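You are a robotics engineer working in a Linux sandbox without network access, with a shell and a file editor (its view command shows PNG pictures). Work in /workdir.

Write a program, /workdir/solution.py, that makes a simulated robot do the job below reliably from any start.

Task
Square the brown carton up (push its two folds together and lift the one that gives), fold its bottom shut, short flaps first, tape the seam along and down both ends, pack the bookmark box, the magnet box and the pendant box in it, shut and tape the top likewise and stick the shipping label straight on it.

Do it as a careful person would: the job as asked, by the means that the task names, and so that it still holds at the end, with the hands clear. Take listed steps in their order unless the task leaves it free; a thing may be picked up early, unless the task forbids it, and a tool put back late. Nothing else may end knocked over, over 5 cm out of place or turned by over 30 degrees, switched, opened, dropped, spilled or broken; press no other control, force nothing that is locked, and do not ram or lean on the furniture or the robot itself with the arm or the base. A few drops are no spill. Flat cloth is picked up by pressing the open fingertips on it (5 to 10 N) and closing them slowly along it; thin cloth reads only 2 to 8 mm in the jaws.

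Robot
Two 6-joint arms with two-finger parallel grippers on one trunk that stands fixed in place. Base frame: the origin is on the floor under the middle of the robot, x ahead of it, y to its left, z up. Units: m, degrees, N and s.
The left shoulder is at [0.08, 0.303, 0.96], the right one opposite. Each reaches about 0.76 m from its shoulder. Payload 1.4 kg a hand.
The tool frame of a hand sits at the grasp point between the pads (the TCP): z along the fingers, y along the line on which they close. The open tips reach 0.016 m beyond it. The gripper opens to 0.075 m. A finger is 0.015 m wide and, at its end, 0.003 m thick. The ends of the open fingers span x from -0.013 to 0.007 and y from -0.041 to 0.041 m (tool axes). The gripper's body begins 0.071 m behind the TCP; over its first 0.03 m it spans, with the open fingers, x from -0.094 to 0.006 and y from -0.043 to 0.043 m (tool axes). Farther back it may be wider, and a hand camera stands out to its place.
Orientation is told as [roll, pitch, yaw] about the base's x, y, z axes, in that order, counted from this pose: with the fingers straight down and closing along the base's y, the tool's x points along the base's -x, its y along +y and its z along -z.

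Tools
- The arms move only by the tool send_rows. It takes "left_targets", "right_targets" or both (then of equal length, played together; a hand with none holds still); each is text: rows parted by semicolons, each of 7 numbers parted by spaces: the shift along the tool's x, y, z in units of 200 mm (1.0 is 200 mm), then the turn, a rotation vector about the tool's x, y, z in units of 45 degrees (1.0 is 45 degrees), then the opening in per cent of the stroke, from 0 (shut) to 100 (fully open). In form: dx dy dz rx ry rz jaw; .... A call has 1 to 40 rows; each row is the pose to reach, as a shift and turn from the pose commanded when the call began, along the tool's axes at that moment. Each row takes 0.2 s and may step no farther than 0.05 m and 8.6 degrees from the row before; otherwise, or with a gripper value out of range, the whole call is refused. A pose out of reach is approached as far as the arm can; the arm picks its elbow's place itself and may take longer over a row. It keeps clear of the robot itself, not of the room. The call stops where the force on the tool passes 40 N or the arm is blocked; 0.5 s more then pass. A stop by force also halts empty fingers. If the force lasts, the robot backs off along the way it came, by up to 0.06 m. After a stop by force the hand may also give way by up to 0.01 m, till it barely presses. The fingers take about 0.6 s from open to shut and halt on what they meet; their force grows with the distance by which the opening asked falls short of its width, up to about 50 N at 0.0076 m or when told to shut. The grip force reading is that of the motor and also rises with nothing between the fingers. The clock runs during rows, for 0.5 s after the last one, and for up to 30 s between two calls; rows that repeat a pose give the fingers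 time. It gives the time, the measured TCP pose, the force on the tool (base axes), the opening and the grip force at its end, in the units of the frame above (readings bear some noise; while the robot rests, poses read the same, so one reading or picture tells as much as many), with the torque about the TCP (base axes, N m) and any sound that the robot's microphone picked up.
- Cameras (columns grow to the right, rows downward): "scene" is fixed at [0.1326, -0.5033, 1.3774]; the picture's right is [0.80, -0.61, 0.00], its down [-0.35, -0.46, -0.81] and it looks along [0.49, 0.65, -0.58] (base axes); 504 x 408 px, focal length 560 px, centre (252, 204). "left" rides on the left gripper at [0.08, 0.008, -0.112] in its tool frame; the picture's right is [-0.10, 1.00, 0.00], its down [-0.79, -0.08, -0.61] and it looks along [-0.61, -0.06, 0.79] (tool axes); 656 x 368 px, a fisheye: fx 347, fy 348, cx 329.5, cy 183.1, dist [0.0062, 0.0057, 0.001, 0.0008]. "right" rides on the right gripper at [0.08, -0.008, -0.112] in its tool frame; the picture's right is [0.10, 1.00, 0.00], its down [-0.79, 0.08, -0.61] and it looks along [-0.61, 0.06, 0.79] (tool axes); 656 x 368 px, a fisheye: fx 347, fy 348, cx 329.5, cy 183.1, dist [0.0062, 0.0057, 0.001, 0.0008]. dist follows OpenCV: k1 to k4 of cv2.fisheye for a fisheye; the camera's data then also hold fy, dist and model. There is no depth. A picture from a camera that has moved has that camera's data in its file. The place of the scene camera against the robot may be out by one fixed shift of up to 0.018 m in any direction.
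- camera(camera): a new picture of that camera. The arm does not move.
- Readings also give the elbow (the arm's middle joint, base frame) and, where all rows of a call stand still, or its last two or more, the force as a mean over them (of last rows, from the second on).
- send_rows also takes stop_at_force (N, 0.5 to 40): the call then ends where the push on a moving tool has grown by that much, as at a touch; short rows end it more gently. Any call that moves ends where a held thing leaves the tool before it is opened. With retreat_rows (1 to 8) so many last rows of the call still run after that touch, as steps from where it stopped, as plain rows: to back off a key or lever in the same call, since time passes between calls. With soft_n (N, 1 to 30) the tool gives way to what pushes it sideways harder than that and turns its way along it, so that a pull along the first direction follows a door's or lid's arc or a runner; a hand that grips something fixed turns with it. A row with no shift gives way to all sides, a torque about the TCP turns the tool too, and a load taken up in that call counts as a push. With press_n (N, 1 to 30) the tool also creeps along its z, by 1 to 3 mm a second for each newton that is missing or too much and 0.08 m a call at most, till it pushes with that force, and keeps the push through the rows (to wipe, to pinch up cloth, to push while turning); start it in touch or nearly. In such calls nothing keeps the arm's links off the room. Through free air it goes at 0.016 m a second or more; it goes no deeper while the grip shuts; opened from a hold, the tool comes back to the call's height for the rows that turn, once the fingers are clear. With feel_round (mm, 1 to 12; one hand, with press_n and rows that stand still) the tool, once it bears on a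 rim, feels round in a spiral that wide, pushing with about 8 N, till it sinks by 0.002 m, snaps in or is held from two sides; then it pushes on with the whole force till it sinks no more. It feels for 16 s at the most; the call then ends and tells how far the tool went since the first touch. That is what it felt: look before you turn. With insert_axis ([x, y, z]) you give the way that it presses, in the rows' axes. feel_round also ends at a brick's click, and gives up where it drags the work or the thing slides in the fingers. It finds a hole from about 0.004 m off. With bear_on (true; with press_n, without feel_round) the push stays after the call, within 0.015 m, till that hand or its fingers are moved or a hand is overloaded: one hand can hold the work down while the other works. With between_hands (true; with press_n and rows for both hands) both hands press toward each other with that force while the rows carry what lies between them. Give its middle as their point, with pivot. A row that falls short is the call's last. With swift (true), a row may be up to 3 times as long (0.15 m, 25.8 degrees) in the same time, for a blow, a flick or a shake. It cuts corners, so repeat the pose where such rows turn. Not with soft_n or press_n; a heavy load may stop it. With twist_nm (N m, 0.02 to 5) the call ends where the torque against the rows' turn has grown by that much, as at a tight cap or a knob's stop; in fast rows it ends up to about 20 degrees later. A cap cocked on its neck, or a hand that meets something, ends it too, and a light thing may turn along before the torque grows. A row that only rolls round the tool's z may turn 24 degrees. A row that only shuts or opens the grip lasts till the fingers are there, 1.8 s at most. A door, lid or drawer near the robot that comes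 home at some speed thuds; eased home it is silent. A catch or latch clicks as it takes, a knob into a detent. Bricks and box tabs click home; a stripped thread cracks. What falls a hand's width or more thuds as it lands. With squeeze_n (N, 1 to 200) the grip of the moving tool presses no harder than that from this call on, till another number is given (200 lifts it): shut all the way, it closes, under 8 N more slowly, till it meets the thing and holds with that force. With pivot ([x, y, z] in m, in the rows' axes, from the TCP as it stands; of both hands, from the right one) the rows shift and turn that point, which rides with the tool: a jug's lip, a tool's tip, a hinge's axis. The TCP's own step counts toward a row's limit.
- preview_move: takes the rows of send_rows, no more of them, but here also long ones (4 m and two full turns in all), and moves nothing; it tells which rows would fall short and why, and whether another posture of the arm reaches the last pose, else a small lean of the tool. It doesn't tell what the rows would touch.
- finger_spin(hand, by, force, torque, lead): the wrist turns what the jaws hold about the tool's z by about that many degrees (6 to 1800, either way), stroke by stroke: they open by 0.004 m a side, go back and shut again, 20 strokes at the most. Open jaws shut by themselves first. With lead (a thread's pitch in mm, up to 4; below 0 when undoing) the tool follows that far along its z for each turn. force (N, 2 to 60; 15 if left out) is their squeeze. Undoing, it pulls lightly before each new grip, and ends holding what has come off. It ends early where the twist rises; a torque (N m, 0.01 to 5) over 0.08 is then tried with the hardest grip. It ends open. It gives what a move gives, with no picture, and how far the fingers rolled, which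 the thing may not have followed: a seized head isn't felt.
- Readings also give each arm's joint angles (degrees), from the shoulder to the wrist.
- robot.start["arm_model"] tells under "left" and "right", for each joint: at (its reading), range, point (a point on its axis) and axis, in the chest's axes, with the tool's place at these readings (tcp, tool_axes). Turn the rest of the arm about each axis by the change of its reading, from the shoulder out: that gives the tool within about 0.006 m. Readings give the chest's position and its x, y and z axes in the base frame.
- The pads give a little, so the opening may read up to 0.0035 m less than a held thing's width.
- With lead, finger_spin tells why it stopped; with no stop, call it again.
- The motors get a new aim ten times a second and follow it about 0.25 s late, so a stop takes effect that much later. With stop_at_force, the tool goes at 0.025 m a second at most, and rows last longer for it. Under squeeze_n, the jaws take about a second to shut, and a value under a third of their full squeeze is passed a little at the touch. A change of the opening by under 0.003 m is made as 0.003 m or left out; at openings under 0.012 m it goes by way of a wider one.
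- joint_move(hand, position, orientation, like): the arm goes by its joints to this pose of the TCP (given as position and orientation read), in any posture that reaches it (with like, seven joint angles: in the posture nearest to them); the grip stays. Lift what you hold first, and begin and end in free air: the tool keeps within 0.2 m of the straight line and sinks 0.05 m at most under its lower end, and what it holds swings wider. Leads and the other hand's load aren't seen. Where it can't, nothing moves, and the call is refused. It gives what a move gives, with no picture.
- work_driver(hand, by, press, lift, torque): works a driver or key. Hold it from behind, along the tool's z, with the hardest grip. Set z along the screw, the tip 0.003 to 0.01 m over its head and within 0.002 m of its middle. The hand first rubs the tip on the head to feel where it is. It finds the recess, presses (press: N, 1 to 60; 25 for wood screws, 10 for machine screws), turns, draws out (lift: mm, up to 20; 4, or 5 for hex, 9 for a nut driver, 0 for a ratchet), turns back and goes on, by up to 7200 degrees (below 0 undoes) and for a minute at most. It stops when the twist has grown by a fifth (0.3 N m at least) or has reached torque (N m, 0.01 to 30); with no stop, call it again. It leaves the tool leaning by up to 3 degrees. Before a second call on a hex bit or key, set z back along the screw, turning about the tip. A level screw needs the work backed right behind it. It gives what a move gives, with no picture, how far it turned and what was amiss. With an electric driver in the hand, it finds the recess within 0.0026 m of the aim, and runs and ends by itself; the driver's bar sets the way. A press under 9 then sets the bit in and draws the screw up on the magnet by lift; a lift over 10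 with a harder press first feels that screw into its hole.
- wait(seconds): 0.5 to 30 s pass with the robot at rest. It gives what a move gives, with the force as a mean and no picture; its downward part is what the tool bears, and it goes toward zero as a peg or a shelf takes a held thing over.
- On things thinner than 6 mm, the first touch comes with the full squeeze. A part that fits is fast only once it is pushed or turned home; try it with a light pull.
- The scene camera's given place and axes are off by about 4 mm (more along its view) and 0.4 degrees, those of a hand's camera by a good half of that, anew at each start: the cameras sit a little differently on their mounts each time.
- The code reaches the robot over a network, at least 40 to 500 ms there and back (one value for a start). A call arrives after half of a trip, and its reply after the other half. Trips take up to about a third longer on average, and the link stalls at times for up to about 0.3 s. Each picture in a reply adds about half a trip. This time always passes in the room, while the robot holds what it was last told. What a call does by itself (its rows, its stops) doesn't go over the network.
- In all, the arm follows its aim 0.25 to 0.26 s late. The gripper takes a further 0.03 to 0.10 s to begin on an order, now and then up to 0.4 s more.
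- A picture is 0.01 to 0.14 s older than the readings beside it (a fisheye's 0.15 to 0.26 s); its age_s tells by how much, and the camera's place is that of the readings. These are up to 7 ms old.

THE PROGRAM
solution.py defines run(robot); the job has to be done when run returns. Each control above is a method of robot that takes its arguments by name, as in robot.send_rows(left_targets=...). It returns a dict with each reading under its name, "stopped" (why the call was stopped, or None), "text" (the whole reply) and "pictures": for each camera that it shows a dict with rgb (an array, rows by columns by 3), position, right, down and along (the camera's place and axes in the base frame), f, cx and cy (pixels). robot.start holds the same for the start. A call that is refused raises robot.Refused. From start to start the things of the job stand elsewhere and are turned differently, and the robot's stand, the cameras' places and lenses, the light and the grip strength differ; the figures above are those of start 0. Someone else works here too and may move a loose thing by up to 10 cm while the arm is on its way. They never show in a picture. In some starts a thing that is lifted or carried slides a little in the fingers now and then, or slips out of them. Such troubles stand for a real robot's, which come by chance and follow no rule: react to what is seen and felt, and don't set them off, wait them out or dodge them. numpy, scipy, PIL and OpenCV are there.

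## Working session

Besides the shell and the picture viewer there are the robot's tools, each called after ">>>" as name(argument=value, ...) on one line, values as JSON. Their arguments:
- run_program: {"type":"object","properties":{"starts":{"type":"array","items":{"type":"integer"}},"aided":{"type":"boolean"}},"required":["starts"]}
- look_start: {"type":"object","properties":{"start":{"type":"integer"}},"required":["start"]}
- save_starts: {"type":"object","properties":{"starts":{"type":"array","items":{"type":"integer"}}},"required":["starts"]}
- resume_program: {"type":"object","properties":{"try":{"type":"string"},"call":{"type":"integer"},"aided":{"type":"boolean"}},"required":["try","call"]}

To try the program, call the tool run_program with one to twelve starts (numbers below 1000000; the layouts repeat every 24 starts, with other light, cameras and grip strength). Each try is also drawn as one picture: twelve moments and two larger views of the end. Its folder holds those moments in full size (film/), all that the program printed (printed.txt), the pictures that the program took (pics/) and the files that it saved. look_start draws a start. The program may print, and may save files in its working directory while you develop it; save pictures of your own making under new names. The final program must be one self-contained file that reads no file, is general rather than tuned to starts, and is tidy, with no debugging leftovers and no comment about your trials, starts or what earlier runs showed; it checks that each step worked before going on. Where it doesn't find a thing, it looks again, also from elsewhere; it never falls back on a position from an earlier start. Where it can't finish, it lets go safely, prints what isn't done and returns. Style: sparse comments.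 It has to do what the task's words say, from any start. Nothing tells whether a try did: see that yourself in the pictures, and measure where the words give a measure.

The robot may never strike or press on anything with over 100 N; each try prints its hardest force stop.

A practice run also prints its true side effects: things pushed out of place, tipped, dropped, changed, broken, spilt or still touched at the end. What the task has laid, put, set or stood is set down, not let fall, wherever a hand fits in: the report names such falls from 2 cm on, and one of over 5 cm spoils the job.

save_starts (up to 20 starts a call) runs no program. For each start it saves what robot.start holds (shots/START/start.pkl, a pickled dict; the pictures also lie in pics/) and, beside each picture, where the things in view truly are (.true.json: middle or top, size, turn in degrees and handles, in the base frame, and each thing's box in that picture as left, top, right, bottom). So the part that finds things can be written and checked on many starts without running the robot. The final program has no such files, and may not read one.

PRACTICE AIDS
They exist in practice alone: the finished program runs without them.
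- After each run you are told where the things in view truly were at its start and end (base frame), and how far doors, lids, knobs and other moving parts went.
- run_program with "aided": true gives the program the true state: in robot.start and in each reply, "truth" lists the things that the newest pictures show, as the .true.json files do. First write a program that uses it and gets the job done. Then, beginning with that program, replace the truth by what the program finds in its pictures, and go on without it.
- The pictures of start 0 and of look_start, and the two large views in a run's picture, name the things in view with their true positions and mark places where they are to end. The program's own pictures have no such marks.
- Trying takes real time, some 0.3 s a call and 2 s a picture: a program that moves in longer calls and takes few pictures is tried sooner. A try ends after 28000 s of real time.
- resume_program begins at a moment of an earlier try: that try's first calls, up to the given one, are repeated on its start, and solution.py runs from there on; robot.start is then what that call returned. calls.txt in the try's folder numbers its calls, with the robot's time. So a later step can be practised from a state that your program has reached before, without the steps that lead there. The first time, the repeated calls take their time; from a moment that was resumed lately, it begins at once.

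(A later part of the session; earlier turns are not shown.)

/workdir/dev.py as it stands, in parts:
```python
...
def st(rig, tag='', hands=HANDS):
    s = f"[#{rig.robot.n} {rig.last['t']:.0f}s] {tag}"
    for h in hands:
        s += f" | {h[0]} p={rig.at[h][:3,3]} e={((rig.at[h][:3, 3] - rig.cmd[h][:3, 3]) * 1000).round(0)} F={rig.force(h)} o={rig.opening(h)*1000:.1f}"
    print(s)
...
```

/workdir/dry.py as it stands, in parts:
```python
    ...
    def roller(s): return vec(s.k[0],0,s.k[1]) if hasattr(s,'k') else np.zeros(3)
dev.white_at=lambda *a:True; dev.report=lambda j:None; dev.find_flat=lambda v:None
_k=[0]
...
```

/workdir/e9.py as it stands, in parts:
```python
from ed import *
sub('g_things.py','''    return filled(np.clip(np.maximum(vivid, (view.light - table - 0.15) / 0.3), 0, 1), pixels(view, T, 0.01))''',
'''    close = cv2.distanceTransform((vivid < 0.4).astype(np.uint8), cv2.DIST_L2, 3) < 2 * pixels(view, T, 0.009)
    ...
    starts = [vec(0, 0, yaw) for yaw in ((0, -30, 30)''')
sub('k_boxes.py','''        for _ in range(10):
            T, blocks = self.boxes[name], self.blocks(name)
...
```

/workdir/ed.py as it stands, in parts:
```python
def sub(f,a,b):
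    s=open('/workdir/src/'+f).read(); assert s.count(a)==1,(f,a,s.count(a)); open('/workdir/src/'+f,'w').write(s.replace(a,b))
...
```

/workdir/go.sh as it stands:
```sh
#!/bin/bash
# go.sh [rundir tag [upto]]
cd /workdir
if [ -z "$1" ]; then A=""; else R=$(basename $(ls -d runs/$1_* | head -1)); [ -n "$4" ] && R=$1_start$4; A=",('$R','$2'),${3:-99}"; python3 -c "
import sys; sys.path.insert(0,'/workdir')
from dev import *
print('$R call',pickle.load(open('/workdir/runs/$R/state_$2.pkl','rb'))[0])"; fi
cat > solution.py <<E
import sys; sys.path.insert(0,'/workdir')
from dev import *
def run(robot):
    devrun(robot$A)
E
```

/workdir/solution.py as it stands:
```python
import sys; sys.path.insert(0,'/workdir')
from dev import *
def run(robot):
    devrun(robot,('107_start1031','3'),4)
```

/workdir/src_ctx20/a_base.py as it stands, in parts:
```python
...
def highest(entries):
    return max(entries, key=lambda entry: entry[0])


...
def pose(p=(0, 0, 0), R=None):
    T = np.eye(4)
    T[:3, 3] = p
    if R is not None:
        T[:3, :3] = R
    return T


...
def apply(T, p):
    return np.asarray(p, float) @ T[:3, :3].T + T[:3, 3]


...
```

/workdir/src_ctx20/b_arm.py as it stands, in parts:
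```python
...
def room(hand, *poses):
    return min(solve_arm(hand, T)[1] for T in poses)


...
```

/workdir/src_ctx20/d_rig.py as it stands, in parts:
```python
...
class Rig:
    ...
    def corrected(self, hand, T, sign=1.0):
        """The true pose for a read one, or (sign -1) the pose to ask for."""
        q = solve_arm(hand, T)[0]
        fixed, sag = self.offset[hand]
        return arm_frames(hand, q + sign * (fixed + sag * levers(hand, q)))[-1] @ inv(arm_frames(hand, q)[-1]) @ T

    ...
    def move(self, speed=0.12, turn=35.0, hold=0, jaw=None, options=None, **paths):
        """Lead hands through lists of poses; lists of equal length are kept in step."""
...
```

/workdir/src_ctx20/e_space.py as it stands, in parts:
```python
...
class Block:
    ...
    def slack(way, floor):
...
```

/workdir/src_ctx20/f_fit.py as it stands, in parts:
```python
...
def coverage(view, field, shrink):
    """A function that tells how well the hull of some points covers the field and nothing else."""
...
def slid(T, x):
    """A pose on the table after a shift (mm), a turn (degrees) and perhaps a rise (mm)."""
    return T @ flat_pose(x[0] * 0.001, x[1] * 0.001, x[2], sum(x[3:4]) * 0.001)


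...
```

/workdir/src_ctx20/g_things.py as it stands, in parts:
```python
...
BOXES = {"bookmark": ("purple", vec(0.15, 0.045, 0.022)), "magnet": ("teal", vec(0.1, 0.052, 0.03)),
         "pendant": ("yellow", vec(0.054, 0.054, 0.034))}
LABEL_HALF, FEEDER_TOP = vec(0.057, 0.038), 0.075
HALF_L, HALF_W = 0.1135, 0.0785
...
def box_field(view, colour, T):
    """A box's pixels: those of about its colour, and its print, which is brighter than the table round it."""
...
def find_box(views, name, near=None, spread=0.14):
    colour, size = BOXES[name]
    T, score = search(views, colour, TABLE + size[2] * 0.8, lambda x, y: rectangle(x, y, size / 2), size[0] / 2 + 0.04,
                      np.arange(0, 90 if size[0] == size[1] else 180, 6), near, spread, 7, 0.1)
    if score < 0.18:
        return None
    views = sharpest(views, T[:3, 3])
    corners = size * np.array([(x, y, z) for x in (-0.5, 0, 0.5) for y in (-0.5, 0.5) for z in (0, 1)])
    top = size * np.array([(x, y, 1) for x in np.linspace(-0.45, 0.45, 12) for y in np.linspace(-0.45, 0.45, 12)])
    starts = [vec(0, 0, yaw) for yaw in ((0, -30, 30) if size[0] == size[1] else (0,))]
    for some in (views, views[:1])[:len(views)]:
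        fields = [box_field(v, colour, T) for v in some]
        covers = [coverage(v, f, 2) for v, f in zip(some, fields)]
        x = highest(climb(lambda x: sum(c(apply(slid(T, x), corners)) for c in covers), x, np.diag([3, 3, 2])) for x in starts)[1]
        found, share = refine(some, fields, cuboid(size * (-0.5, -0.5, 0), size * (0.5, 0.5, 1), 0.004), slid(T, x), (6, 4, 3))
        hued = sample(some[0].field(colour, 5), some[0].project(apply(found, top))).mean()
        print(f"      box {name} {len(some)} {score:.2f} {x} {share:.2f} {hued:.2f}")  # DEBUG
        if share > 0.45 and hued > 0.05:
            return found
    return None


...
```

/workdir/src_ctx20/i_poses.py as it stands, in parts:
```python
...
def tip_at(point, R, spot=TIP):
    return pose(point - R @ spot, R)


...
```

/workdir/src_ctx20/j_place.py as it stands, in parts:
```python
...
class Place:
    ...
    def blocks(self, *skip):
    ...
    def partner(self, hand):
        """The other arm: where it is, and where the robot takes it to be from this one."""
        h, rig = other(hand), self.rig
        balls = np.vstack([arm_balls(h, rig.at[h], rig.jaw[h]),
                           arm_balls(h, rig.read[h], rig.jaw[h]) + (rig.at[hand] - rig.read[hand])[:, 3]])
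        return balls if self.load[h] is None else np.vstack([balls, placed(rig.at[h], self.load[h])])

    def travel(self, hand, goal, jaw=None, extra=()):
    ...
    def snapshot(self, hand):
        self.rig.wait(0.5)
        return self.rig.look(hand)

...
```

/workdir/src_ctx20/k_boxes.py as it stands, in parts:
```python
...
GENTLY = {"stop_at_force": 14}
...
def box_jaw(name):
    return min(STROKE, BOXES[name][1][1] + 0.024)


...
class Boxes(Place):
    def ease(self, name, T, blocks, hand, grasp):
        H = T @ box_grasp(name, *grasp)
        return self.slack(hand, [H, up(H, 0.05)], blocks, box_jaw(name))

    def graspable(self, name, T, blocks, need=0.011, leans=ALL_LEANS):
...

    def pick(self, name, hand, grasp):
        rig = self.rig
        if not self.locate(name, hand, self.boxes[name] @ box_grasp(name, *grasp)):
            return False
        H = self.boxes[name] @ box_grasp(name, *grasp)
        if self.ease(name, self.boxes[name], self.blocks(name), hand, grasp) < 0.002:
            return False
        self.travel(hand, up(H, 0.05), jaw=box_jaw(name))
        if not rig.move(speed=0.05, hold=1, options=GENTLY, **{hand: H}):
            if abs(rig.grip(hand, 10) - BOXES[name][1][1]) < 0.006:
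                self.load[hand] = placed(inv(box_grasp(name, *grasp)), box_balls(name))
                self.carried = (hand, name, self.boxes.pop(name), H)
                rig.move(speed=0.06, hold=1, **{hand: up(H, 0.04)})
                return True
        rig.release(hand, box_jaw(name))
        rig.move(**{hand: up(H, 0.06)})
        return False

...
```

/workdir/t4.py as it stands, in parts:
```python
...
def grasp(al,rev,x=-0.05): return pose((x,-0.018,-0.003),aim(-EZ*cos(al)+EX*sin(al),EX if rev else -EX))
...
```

```bash
cd /workdir && sed -n 262,303p src/m_job.py; cat src/l_gun.py
```

```text
            self.carton = self.station
        raise Failed("the carton does not stay in its place")

    def fold_short_flaps(self, deck, seconds):
        """Both together, as far past level as the contents allow, so that they spring back to it."""
        rig, C = self.rig, self.carton

        def reached(hand):
            return min(range(45, 161, 5), key=lambda a: norm(apply(on_short_flap(C, hand, deck, a), TIP) - apply(rig.at[hand], TIP)))

        for h in HANDS:
            self.travel(h, on_short_flap(C, h, deck, 0, off=0.025), jaw=0.0)
        rig.move(speed=0.05, **both(lambda h: on_short_flap(C, h, deck, 0, off=0.003)))
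        keys = [(a, 1.5) for a in range(15, 121, 15)] + [(135, 3.5), (145, 4.5), (155, 5.5)]
        rig.move(speed=0.04, **both(lambda h: [on_short_flap(C, h, deck, *key) for key in keys[:6]]))
        stop = rig.move(speed=0.04, hold=1, options=GENTLY, **both(lambda h: [on_short_flap(C, h, deck, *key) for key in keys[6:]]))
        for h in [h for h in HANDS if stop and h not in stop]:
            rig.move(speed=0.04, hold=1, options=GENTLY, **{h: [on_short_flap(C, h, deck, *key) for key in keys if key[0] >= reached(h)]})
        rig.wait(seconds)
        st(rig, "short"); rig.look("scene"); print("      ", angles())  # DEBUG
        rig.move(speed=0.05, **both(lambda h: [on_short_flap(C, h, deck, min(a, reached(h))) for a in range(150, 40, -15)]
                                    + [up(on_short_flap(C, h, deck, 45, off=0.02), 0.04)]))

    def fold_long_flaps(self, deck, holder):
        """Both together, or one while the holder pins the carton by the other; returns the angle up to which the fingers had them."""
        rig, C, hands = self.rig, self.carton, [h for h in HANDS if h != holder]

        def at(hand, angle, force=0.0):
            return on_long_flap(C @ pose((0, -0.003 * angle / 90, 0)), hand, deck, angle, force)

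        for h in ("right", "left"):
            self.travel(h, over_long_flap(C, h, deck), jaw=0.0)
        rig.move(speed=0.05, **both(lambda h: [on_long_flap(C, h, deck, 0, off=off) for off in (0.015, 0.002)]))
        marks = np.arange(-10, 105, 1.0)
        tips = [np.array([apply(at(h, a), TIP) for a in marks]) for h in hands]
        angle, lags, forces = 20.0 if holder else 0.0, np.zeros(len(hands)), np.full(len(hands), 3.0)
        if holder:
            rig.move(speed=0.05, **both(lambda h: at(h, 25)))
            rig.move(speed=0.04, hold=2, **{holder: [at(holder, a, 2) for a in (40, 55, 70, 85)] + [at(holder, 90, 12)]})
            st(rig, "held"); rig.look("scene"); report(self)  # DEBUG
        for _ in range(48):
            goal = min(angle + (9 if 20 < angle < 50 else 12), 93)
# ---------------------------------------------------------------- the tape gun

GUN_JAW = 0.05
END, TAIL = HALF_L + 0.008, 0.052


class Gun(Boxes):
    def gun_spot(self, keep_out):
        """A place and a turn in which the gun can be set down with one grasp and taken with the other."""
        blocks, home = self.blocks("gun"), self.gun_home
        spots = [flat_pose(home[0, 3] + x, home[1, 3] + y, yaw) for x in np.arange(-0.2, 0.081, 0.02)
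                 for y in np.arange(-0.12, 0.061, 0.02) for yaw in range(40, 111, 7)]

        def score(G):
            balls = placed(G, GUN_BALLS)
            holds = [up(G @ grasp, z) for grasp in (TURNING, WORKING) for z in (0, 0.08)]
            return min(room("right", *holds) * 0.002, beside(balls, blocks + keep_out), self.on_table(balls[6:]) - 0.029, 0.022
                       ) - 0.03 * abs(G[1, 3] - home[1, 3]) - 0.01 * abs(G[0, 3] - home[0, 3])

        G, value = first_good(spots, score, 1)
        if value < 0:
            raise Failed("there is no room to turn the tape gun")
        return G

    def locate_gun(self, H):
        self.gun = self.inspect(find_gun, self.gun, "tape gun", "right", H, apply(self.gun, (-0.04, -0.01, 0.045)), STROKE,
                                apply(self.gun, np.vstack(GUN_RED)))

    def can_grasp(self, G, grasp):
        return G[2, 2] > 0.9 and self.slack("right", [G @ grasp, up(G @ grasp, 0.06)], self.blocks("gun"), GUN_JAW) > 0.004

    def take_gun(self, grasp):
        """Tells whether the gun is in the hand, which then stands a little above its place."""
        rig = self.rig
        self.locate_gun(self.gun @ grasp)
        G = self.gun
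        if not self.can_grasp(G, grasp):
            return False
        self.travel("right", up(G @ grasp, 0.06), jaw=GUN_JAW)
        if not rig.move(right=up(G @ grasp, 0.002), speed=0.05, hold=1, options=GENTLY):
            if 0.017 < rig.grip("right", 200) < 0.026:
                self.gun, self.carried = None, ("right", "gun", G, grasp)
                rig.look("right")  # DEBUG
                self.load["right"] = placed(inv(grasp), GUN_BALLS)
                rig.move(right=[bearing_gun(up(G, z), grasp) for z in (0.003, 0.04)], speed=0.05, hold=1)
                return True
        rig.release("right", GUN_JAW)
        rig.move(right=up(G @ grasp, 0.08))
        return False

    def put_gun(self, G):
        rig, grasp = self.rig, self.carried[-1]
        self.travel("right", bearing_gun(up(G, 0.04), grasp))
        rig.move(right=[bearing_gun(up(G, 0.002), grasp), up(G @ grasp, 0.002)], speed=0.04, hold=1)
        rig.release("right", GUN_JAW)
        self.gun, self.load["right"], self.carried = G, None, None
        rig.move(right=up(rig.cmd["right"], 0.08))

    def turn_gun(self, G):
        """Bring the gun to this pose on the table, in stages if no one grasp does it, and see that it lies there."""
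        def stage(now):
            turn = wrap(heading(now[:3, 0]) - heading(G[:3, 0]))
            holds = [grasp for grasp in GUN_GRASPS if self.can_grasp(now, grasp)]
            goals = [G @ flat_pose(0, 0, turn * s, 0) for s in (0, 0.25, 0.5, 0.75)]
            return next(((goal, grasp) for goal in goals for grasp in holds if self.can_grasp(goal, grasp)), None)

        def handy(S, share=1.0, turns=(0,)):
            return (self.on_table(S[:3, 3]) > 0.08 and S[1, 3] > min(self.gun[1, 3], G[1, 3]) - 0.01 and stage(S)
                    and all(stage(blend(self.gun, S, share) @ flat_pose(0, 0, a, 0)) for a in turns))

        for _ in range(10):
            if self.gun[2, 2] < 0.9:
                self.locate_gun(by_handle(self.gun_turned, 0, 1, 0))
                if self.gun[2, 2] < -0.9:
                    self.right_gun()
                elif self.gun[2, 2] < 0.9 and not self.draw_gun_in():
                    self.tip_gun()
                continue
            off, plan = gap(self.gun, G), stage(self.gun)
            if off[0] < 0.02 and off[1] < 7:
                return
            if plan is None:
                self.drag_gun(lambda S: handy(S, 0.65, (-12, 12)), lambda S: gap(S, G)[0] < off[0] - 0.08, handy)
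            elif self.take_gun(plan[1]):
                self.put_gun(plan[0])
                self.locate_gun(self.gun @ plan[1])
        raise Failed("the tape gun cannot be moved")

    def drag_gun(self, *tests):
        face = OVERTURNED if self.gun[2, 2] < 0 else np.eye(4)
        before, balls = self.gun @ face, placed(face, GUN_BALLS)
        plan = next(filter(None, (self.drag_plan(before, HUB, balls, self.blocks("gun"), test) for test in tests)), None)
        if plan is None:
            raise Failed("the tape gun lies out of reach")
        hand, press, goal = plan
        self.locate_gun(before @ press)
        if np.all(np.less(gap(before, self.gun @ face), (0.02, 20))):
            self.drag(self.gun @ face, goal, {hand: press}, 11)
            self.gun = goal @ face
            self.locate_gun(goal @ press)

    def plan_righting(self):
        """The hand's poses for lifting the overturned gun and for laying it down, and the place for that."""
        G, blocks, middle = self.gun, self.blocks("gun"), apply(self.station, (0.3, -0.05, 0))
        goals = [flat_pose(*middle[:2] + (x, y), yaw) for yaw in sorted(range(-120, 240, 30), key=lambda yaw: abs(yaw - 50))
                 for x in (0.1, 0.05, 0.15, 0) for y in (0, -0.05, 0.05, -0.1)]
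        goals = [S for S in goals if min(beside(placed(S, GUN_BALLS), blocks), self.on_table(placed(S, GUN_BALLS[6:])) - 0.03) > 0.02]

        def fits(way):
            return self.slack("right", [up(T, z) for T in way for z in (0, 0.04)], blocks, GUN_JAW) > 0.006

        tilts = (0, 25, -25, 50, -50)
        for turn, pull, low, high, side in itertools.product((0, -35, 35, -70, 70), (0, 0.5, 1), tilts, tilts, (1, -1)):
            A, B = by_handle(G, 0, side, low), by_handle(G @ flat_pose(0, 0, turn, 0), 90, side, high)
            B[:2, 3] = A[:2, 3] + pull * (middle - A[:3, 3])[:2]
            rising = [A, up(blend(A, B, 0.4), 0.08), B]
            for S, last in itertools.product(goals, (0, 25, -25)) if fits(rising) else ():
                sinking = [by_handle(S, angle, -side, tilt) for angle, tilt in np.linspace((60, 30 - high), (0, last), 5)]
                if fits(sinking):
                    print("   righting", err(G, None), err(S, None), pull, low, high, side, last)  # DEBUG
                    return rising, sinking, S
        return None

    def right_gun(self):
        """Lift the overturned gun loosely by its handle's end, so that it swings nose down, and lay it on its other side."""
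        plan, far = self.plan_righting(), gap(self.gun @ OVERTURNED, rest_pose("right"))[0]
        if plan is None:
            return self.drag_gun(lambda S: self.on_table(S[:3, 3]) > 0.08 and gap(S, rest_pose("right"))[0] < far - 0.04)
        rig, (rising, sinking, goal) = self.rig, plan
        self.travel("right", up(rising[0], 0.05), jaw=GUN_JAW)
        if not rig.move(right=rising[0], speed=0.05, hold=1, options=GENTLY) and 0.017 < rig.grip("right", 9) < 0.026:
            grasp = inv(upended(goal, 60)) @ sinking[0]
            self.gun, self.carried, self.load["right"] = None, ("right", "gun", goal, grasp), placed(inv(grasp), GUN_BALLS)
            rig.move(right=rising[1:] + [up(rising[-1], 0.04)], speed=0.05, hold=5)
            rig.grip("right", 200)
            self.travel("right", bearing_gun(up(upended(goal, 60), 0.04), grasp))
            rig.move(right=sinking[0], speed=0.04)
            rig.grip("right", 9)
            rig.move(right=sinking[1:], speed=0.05, hold=1)
            self.gun, self.carried, self.load["right"] = goal, None, None
        rig.release("right", GUN_JAW)
        rig.move(right=up(rig.cmd["right"], 0.05))
        self.locate_gun(rig.cmd["right"])

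    def draw_gun_in(self):
        """If the gun stands on its edge near the table's rim, take it across its roll and draw it in; tells whether it did."""
        rig, G, blocks = self.rig, self.gun, self.blocks("gun")
        hub = apply(G, (*HUB[:2], 0.029))
        shift = apply(self.edge, np.maximum(apply(inv(self.edge), hub), (0.18, -0.47, 0))) - hub
        holds = [tip_at(hub, aim(-EZ, side * np.cross(EZ, G[:3, 2])) @ rot(EY, tilt)) for tilt in (0, 25, -25, 45, -45) for side in (1, -1)]
        T, value = first_good(holds, lambda T: self.slack("right", [up(T, 0.07), T, shifted(T, shift)], blocks, STROKE), 0.015)
        if norm(shift) < 0.06 or value < 0 or beside(placed(shifted(G, shift), GUN_BALLS), blocks) < 0:
            return False
        self.travel("right", up(T, 0.07), jaw=STROKE)
        if not rig.move(right=T, speed=0.04, hold=1, options=GENTLY) and rig.grip("right", 12) > 0.04:
            self.gun, self.carried = None, ("right", "gun", G, inv(G) @ T)
            rig.move(right=shifted(T, shift), speed=0.04)
            self.gun, self.carried = shifted(G, shift), None
        rig.release("right", STROKE)
        rig.move(right=up(rig.cmd["right"], 0.07), speed=0.05)
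        return True

    def tip_gun(self):
        """Lay the gun that stands on its edge onto its plate, or onto its hub if only that side is free."""
        G, blocks = self.gun, self.blocks("gun")

        def way(side, hand, bearing, tilt, face):
            point, push = apply(G, (*HUB[:2], 0.029 + 0.024 * side)) + EZ * 0.04, -side * G[:3, 2]
            R = pressing(point, bearing, tilt, face)[:3, :3]
            keys = ((-0.03, 0.05), (-0.03, -0.02), (-0.014, -0.02), (0.035, 0.015), (0.08, 0.015), (0.08, 0.05))
            return [tip_at(point + push * s + EZ * z, R) for s, z in keys]

        def score(option):
            fallen = placed(G, GUN_BALLS) * (1, 1, 0, 1) + (*(-0.07 * option[0] * G[:2, 2]), TABLE + 0.029, 0)
            poses = way(*option)
            return min(beside(fallen, blocks) + 0.01, self.on_table(fallen[6:]), self.slack(option[1], poses, blocks),
                       self.slack(option[1], poses[:2], gun_blocks(G)))

        option, value = first_good(list(itertools.product((1, -1), ("right", "left"), range(0, 360, 30), (10, 35, 55), (1, -1))), score, 0.01)
        print("   tipping", option, value)  # DEBUG
        if value < -0.02:
            raise Failed("the tape gun stands out of reach")
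        hand, poses = option[1], way(*option)
        self.rest(other(hand))
        self.travel(hand, poses[0], jaw=0.0)
        self.rig.move(speed=0.04, **{hand: poses[1:]})
        self.gun = self.hunt(find_gun, "tape gun", apply(poses[-2], TIP) - EZ * 0.06)

    def hold_gun(self):
        for _ in range(4):
            if not self.can_grasp(self.gun, WORKING):
                self.turn_gun(self.gun_turned)
            if self.take_gun(WORKING):
                return
        raise Failed("the tape gun cannot be taken")

    def steadying_for(self, C, deck):
        """The gun's lean for the left end wall, and two poses for the left hand clear of it: one waiting, one holding."""
        sweeps, blocks = {}, self.blocks("carton")
        for lean in (56, 62, 68, 74, 80, 86):
            guns = [rolling(C, a, deck + z, lean) for a, z in ((-0.1, 0.012), (-0.13, 0), (-0.125, -TAIL), (-0.14, -TAIL))]
            body = np.vstack([placed(G, GUN_BALLS) for G in guns])
            if min(self.slack("right", [G @ WORKING for G in guns], blocks, 0.022), beside(body, blocks)) > 0.006:
                sweeps[lean] = np.vstack([body] + [arm_balls("right", self.rig.corrected("right", G @ WORKING, -1), 0.022) for G in guns])
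        if not sweeps:
            raise Failed("the tape gun does not reach the carton's left end")
        top, dice = [Block(up(C, deck / 2), (0.114, 0.079, deck / 2))], np.random.default_rng(0)
        low, high = vec(-0.06, -0.055, -70, 35, -120), vec(0.05, -0.03, 20, 80, 60)

        def score(style):
            poses = [steadying(C, deck + z, style) for z in (0, 0.025)]
            worst = min(room("left", *poses) * 0.001 - 0.01, beside(arm_balls("left", poses[0], 0), top) - 0.004)
            if worst < 0:
                return worst - 0.1, 0
            balls = arm_balls("left", self.rig.corrected("left", up(poses[0], 0.01), -1), 0)
            return max((min(apart(balls, sweep), 0.05) - 0.0003 * abs(lean - 68), lean) for lean, sweep in sweeps.items())

        style = max(dice.uniform(low, high, (200, 5)), key=score)
        best = score(style)
        for size in np.geomspace(0.1, 0.02, 150):
            trial = np.clip(style + (high - low) * dice.normal(0, size, 5), low, high)
            style, best = max((style, best), (trial, score(trial)), key=lambda pair: pair[1])
        print("   steadying", best, style)  # DEBUG
        if best[0] < 0.003:
            raise Failed("the left hand cannot steady the carton")
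        waits = [arm_frames("left", vec(a, b, 85, 55, 90, 0))[-1] for a in (10, 0, -8, -15) for b in (-10, -25)]
        aside = first_good(waits, lambda T: self.slack("left", [T], blocks, partner=sweeps[best[1]]), 0.04)[0]
        return best[1], aside, style

    def roller(self):
        return apply(inv(self.carton) @ self.rig.at["right"] @ inv(WORKING), ROLLER)

    def roll(self, *keys):
        """Lead the gun through keys of taping(); tells whether that ran out tape in one piece."""
        rig, rig.heard = self.rig, ""
        stop = rig.move(right=[taping(self.carton, *key) for key in keys], speed=0.04, turn=20, hold=1)
        print("     roll", (self.roller() * 1000).round(), (rig.force("right") + EZ * 4.7) @ self.carton[:3, :3], rig.heard)  # DEBUG
        return not stop and "rip" in rig.heard and "snap" not in rig.heard

    def meet_wall(self, along, height, lean, force):
        """Press the roller on an end wall; returns where it meets it."""
        for _ in range(3):
            self.roll((along, height, lean, force, 0 if along > 0 else 180))
            before, along = along, self.roller()[0]
            if abs(along - before) < 0.004:
                break
        return along

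    def first_half(self, deck, C):
        """Up the right end wall and along the seam, while the left hand keeps the flaps down."""
        rig, axle = self.rig, deck + 0.012
        self.travel("right", taping(C, END + 0.04, deck - TAIL + 0.01, 0))
        self.travel("left", astride(C, deck + 0.08), jaw=STROKE)
        self.snapshot("left")  # DEBUG
        rig.move(left=astride(C, deck + 0.02), speed=0.05)
        rig.move(left=[astride(C, deck + 0.005), astride(C, deck, 13)], speed=0.04, hold=1, jaw=0.044)
        self.snapshot("left"); self.rig.look("right"); print("    ", true_roller(self))  # DEBUG
        for across in (-0.007, -0.023, 0.009, -0.037, 0.023):
            self.carton = C @ pose((0, across, 0))
            self.roll((END + 0.012, deck - TAIL, 0))
            wall = self.meet_wall(END, deck - TAIL, 0, 6)
            good = self.roll((wall, deck - 0.03, 0, 6.5, 0))
            print("    ", true_roller(self))  # DEBUG
            if good:
                break
        self.carton = C @ pose((wall - END, across, 0))
        good = good and self.roll((END, deck - 0.005, 0, 6, 0), (END - 0.002, axle + 0.002, 0, 4.5, 15), (0.1, axle + 0.002, 0, 5, 70))
        if good and self.roller()[0] > 0.104:
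            self.roll((0.106, axle + 0.016, 0), (0.098, axle + 0.012, 0), (0.098, axle, 0, 5))
        good = (good and self.roller()[0] < 0.105 and self.roll((0.09, axle, 0, 9), (0.01, axle, 0, 10))
                and abs(self.roller()[2] - axle + 0.004) < 0.016)
        print("    ", true_roller(self))  # DEBUG
        if not good:
            along, _, height = self.roller()
            self.roll((along + 0.012, height + 0.005, 0), (along + 0.02, deck + 0.1, 0))
        rig.move(left=[astride(C, deck + 0.005), astride(C, deck + 0.05, along=-0.11)], speed=0.08)
        return good

    def second_half(self, deck, C, lean, aside, style):
        """On along the seam and down the left end wall, where the left hand steadies the carton."""
        rig, axle = self.rig, deck + 0.012
        self.bulk = ((0, 0, deck / 2), (HALF_L, HALF_W, deck / 2))
        self.travel("left", aside, jaw=0.0)
        good = self.roll((-0.04, axle, lean * 0.15, 9), (-0.075, axle, lean * 0.5, 8), (-0.09, axle, lean, 7))
        if good:
            level = min(deck, self.roller()[2] - 0.008)
            self.travel("left", steadying(C, deck + 0.025, style))
            rig.move(left=[steadying(C, deck + 0.002, style), steadying(C, deck, style, 12)], speed=0.04, hold=1)
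            for wide in (0.008, 0.018):
                self.roll((-0.11, axle, lean, 6), (-END - wide, level + 0.007, lean, 4), (-END - wide / 2, level - 0.013, lean, 2, 180))
                wall = self.meet_wall(-END, level - 0.017, lean, 5)
                if self.roller()[2] < level - 0.003:
                    break
            good = self.roller()[2] < level - 0.003 and self.roll((wall, level - TAIL, lean, 5.5, 180))
            self.roll((wall - 0.016, self.roller()[2], lean))
            rig.move(left=[steadying(C, deck + 0.002, style), steadying(C, deck + 0.018, style)], speed=0.06)
            self.travel("left", aside)
        self.roll((-0.138, max(self.roller()[2], deck - 0.01), lean), (-0.128, deck + 0.03, lean * 0.8),
                  (-0.1, deck + 0.075, lean * 0.5), (-0.05, deck + 0.105, lean * 0.2))
        return good

    def tape(self, form):
        """One strip from wall to wall, torn off as the gun leaves; the carton takes the form only if that is whole."""
        self.hold_gun()
        C, deck = self.carton, form.height
        self.measure("left")
        if gap(C, self.carton)[0] < 0.02 and gap(C, self.carton)[1] < 7:
            self.carton = C
            plan = self.steadying_for(C, deck)
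            good = self.first_half(deck, C) and self.second_half(deck, C, *plan)
            self.rig.look("scene"); print("   taped", good, angles())  # DEBUG
            self.set_carton(self.carton, form if good else AJAR[form])
        self.put_gun(self.gun_turned)
```

```bash
cd /workdir && python3 - <<'E'
from ed import *
sub('k_boxes.py','''        return self.slack(hand, [H, up(H, 0.05)], blocks, box_jaw(name))
''','''        value = self.slack(hand, [H, up(H, 0.05)], blocks, box_jaw(name))
        return value if value < 0 else min(value, room(hand, self.rig.corrected(hand, H, -1)) * 0.002)
''')
sub('k_boxes.py','''    def pick(self, name, hand, grasp):
''','''    def sidestep(self, name, hand, H):
        """How far the box lies to the side of a leaning grasp, as the hand sees it in that posture."""
        B, (colour, size) = self.boxes[name], BOXES[name]
        T = tip_at(apply(B, EZ * size[2] / 2), H[:3, :3], (-0.02, 0, 0.085))
        if self.slack(hand, [T], self.blocks(), box_jaw(name), self.partner(hand)) < 0.006:
            return 0.0
        self.travel(hand, T, jaw=box_jaw(name))
        view = self.snapshot(hand)
        cover = coverage(view, box_field(view, colour, B), 2)
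        value, step = highest((cover(apply(B, size * CORNERS) + H[:3, 1] * s), s) for s in np.arange(-0.02, 0.021, 0.002))
        print("      sidestep", value, step)  # DEBUG
        return step * (value > 50)

    def pick(self, name, hand, grasp):
''')
sub('k_boxes.py','''        self.travel(hand, up(H, 0.05), jaw=box_jaw(name))
        if not rig.move(speed=0.05, hold=1, options=GENTLY, **{hand: H}):
''','''        if grasp[1] > 20:
            H = H @ pose(EY * self.sidestep(name, hand, H))
        self.travel(hand, up(H, 0.05), jaw=box_jaw(name))
        stop = rig.move(speed=0.05, hold=1, options=GENTLY, **{hand: H})
        st(rig, f"pick {name} {grasp}", [hand])  # DEBUG
        if not stop and rig.at[hand][2, 3] < H[2, 3] + 0.008:
''')
sub('g_things.py','''    corners = size * np.array([(x, y, z) for x in (-0.5, 0, 0.5) for y in (-0.5, 0.5) for z in (0, 1)])
''','')
sub('g_things.py','apply(slid(T, x), corners)) for c in covers)','apply(slid(T, x), size * CORNERS)) for c in covers)')
sub('g_things.py','''LABEL_HALF, FEEDER_TOP =''','''CORNERS = np.array(list(itertools.product((-0.5, 0, 0.5), (-0.5, 0.5), (0, 1))))
LABEL_HALF, FEEDER_TOP =''')
E
grep -n "CORNERS" src/*.py | cut -c1-150; python3 build.py; time python3 dry.py 2>&1 | cut -c1-200
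```

```text
src/g_things.py:5:CORNERS = np.array(list(itertools.product((-0.5, 0, 0.5), (-0.5, 0.5), (0, 1))))
src/g_things.py:83:        x = highest(climb(lambda x: sum(c(apply(slid(T, x), size * CORNERS)) for c in covers), x, np.diag([3, 3, 2])) for x in star
src/k_boxes.py:132:        value, step = highest((cover(apply(B, size * CORNERS) + H[:3, 1] * s), s) for s in np.arange(-0.02, 0.021, 0.002))
unused []
undefined []
  local unused way {'hand'}
2706 lines; longest 148
 0 cpu 31 sim 519 calls 214 <lambda>:569 pack:239 fetch:213 carry:65 pick:144 sidestep:131 box_field:63 AttributeError("'V' object has no attribute 'project'")
 1 cpu 5 sim 32 calls 18 make_room:78 clear_table:181 improve:174 carry:65 pick:144 sidestep:131 box_field:63 AttributeError("'V' object has no attribute 'project'")
 2 cpu 36 sim 528 calls 224 <lambda>:569 pack:239 fetch:213 carry:65 pick:144 sidestep:131 box_field:63 AttributeError("'V' object has no attribute 'project'")
 3 cpu 5 sim 32 calls 18 make_room:78 clear_table:181 improve:174 carry:65 pick:144 sidestep:131 box_field:63 AttributeError("'V' object has no attribute 'project'")
 4 cpu 5 sim 31 calls 18 make_room:78 clear_table:181 improve:174 carry:65 pick:144 sidestep:131 box_field:63 AttributeError("'V' object has no attribute 'project'")
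 5 cpu 33 sim 547 calls 229 <lambda>:569 pack:239 fetch:213 carry:65 pick:144 sidestep:131 box_field:63 AttributeError("'V' object has no attribute 'project'") slid 58 14
 6 cpu 4 sim 32 calls 18 make_room:78 clear_table:181 improve:174 carry:65 pick:144 sidestep:131 box_field:63 AttributeError("'V' object has no attribute 'project'")
 7 cpu 5 sim 32 calls 18 make_room:78 clear_table:181 improve:174 carry:65 pick:144 sidestep:131 box_field:63 AttributeError("'V' object has no attribute 'project'")
 8 cpu 5 sim 31 calls 18 make_room:78 clear_table:181 improve:174 carry:65 pick:144 sidestep:131 box_field:63 AttributeError("'V' object has no attribute 'project'")
 9 cpu 5 sim 32 calls 18 make_room:78 clear_table:181 improve:174 carry:65 pick:144 sidestep:131 box_field:63 AttributeError("'V' object has no attribute 'project'")
10 cpu 5 sim 32 calls 18 make_room:78 clear_table:181 improve:174 carry:65 pick:144 sidestep:131 box_field:63 AttributeError("'V' object has no attribute 'project'")
11 cpu 5 sim 31 calls 18 make_room:78 clear_table:181 improve:174 carry:65 pick:144 sidestep:131 box_field:63 AttributeError("'V' object has no attribute 'project'")
12 cpu 42 sim 829 calls 334 ok D (435 -115 -90)  (-1, 0, 30, 0) 0.04608377947051304 [0. 0. 0.]
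13 cpu 6 sim 30 calls 18 make_room:78 clear_table:181 improve:174 carry:65 pick:144 sidestep:131 box_field:63 AttributeError("'V' object has no attribute 'project'")
14 cpu 38 sim 832 calls 332 ok D (388 -163 -96)  (-1, 0, 30, 0) 0.04763748204272899 [0. 0. 0.]
15 cpu 5 sim 31 calls 18 make_room:78 clear_table:181 improve:174 carry:65 pick:144 sidestep:131 box_field:63 AttributeError("'V' object has no attribute 'project'")
16 cpu 38 sim 869 calls 356 ok D (467 -131 -99) slid 37 12  (-1, 0, 30, 0) 0.0473481889686833 [0. 0. 0.]
17 cpu 41 sim 874 calls 359 ok D (451 -170 -89) slid 58 37  (-1, 0, 30, 0) 0.038907812604658545 [0. 0. 0.]
18 cpu 4 sim 30 calls 18 make_room:78 clear_table:181 improve:174 carry:65 pick:144 sidestep:131 box_field:63 AttributeError("'V' object has no attribute 'project'")
19 cpu 28 sim 558 calls 232 <lambda>:569 pack:239 fetch:213 carry:65 pick:144 sidestep:131 box_field:63 AttributeError("'V' object has no attribute 'project'")
20 cpu 33 sim 833 calls 336 ok D (482 -113 -90)  (-1, 0, 30, 0) 0.04765108249171143 [0. 0. 0.]
21 cpu 5 sim 29 calls 18 make_room:78 clear_table:181 improve:174 carry:65 pick:144 sidestep:131 box_field:63 AttributeError("'V' object has no attribute 'project'")
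22 cpu 5 sim 9 calls 6 FAILED in making room: there is no place to work on the carton make_room choose_station
23 cpu 35 sim 851 calls 344 ok D (475 -189 -85)  (-1, 0, 30, 0) 0.04402335323078875 [0. 0. 0.]
real	3m48.391s
user	6m53.893s
sys	0m0.834s
```

```bash
cd /workdir && sed -i 's/^dev.white_at=lambda/dev.box_field=lambda *a:None; dev.coverage=lambda *a:(lambda p:0); dev.white_at=lambda/' dry.py && python3 dry.py 6 9 2>&1 | cut -c1-200; ./go.sh; cat solution.py
```

```text
 6 cpu 30 sim 837 calls 336 ok D (486 -110 -78)  (-1, 0, 30, 8) 0.018131566434756878 [0. 0. 0.]
 9 cpu 34 sim 852 calls 348 ok D (531 -217 -93)  (-1, 0, 30, 0) 0.030686985184966428 [0. 0. 0.]
import sys; sys.path.insert(0,'/workdir')
from dev import *
def run(robot):
    devrun(robot)
```

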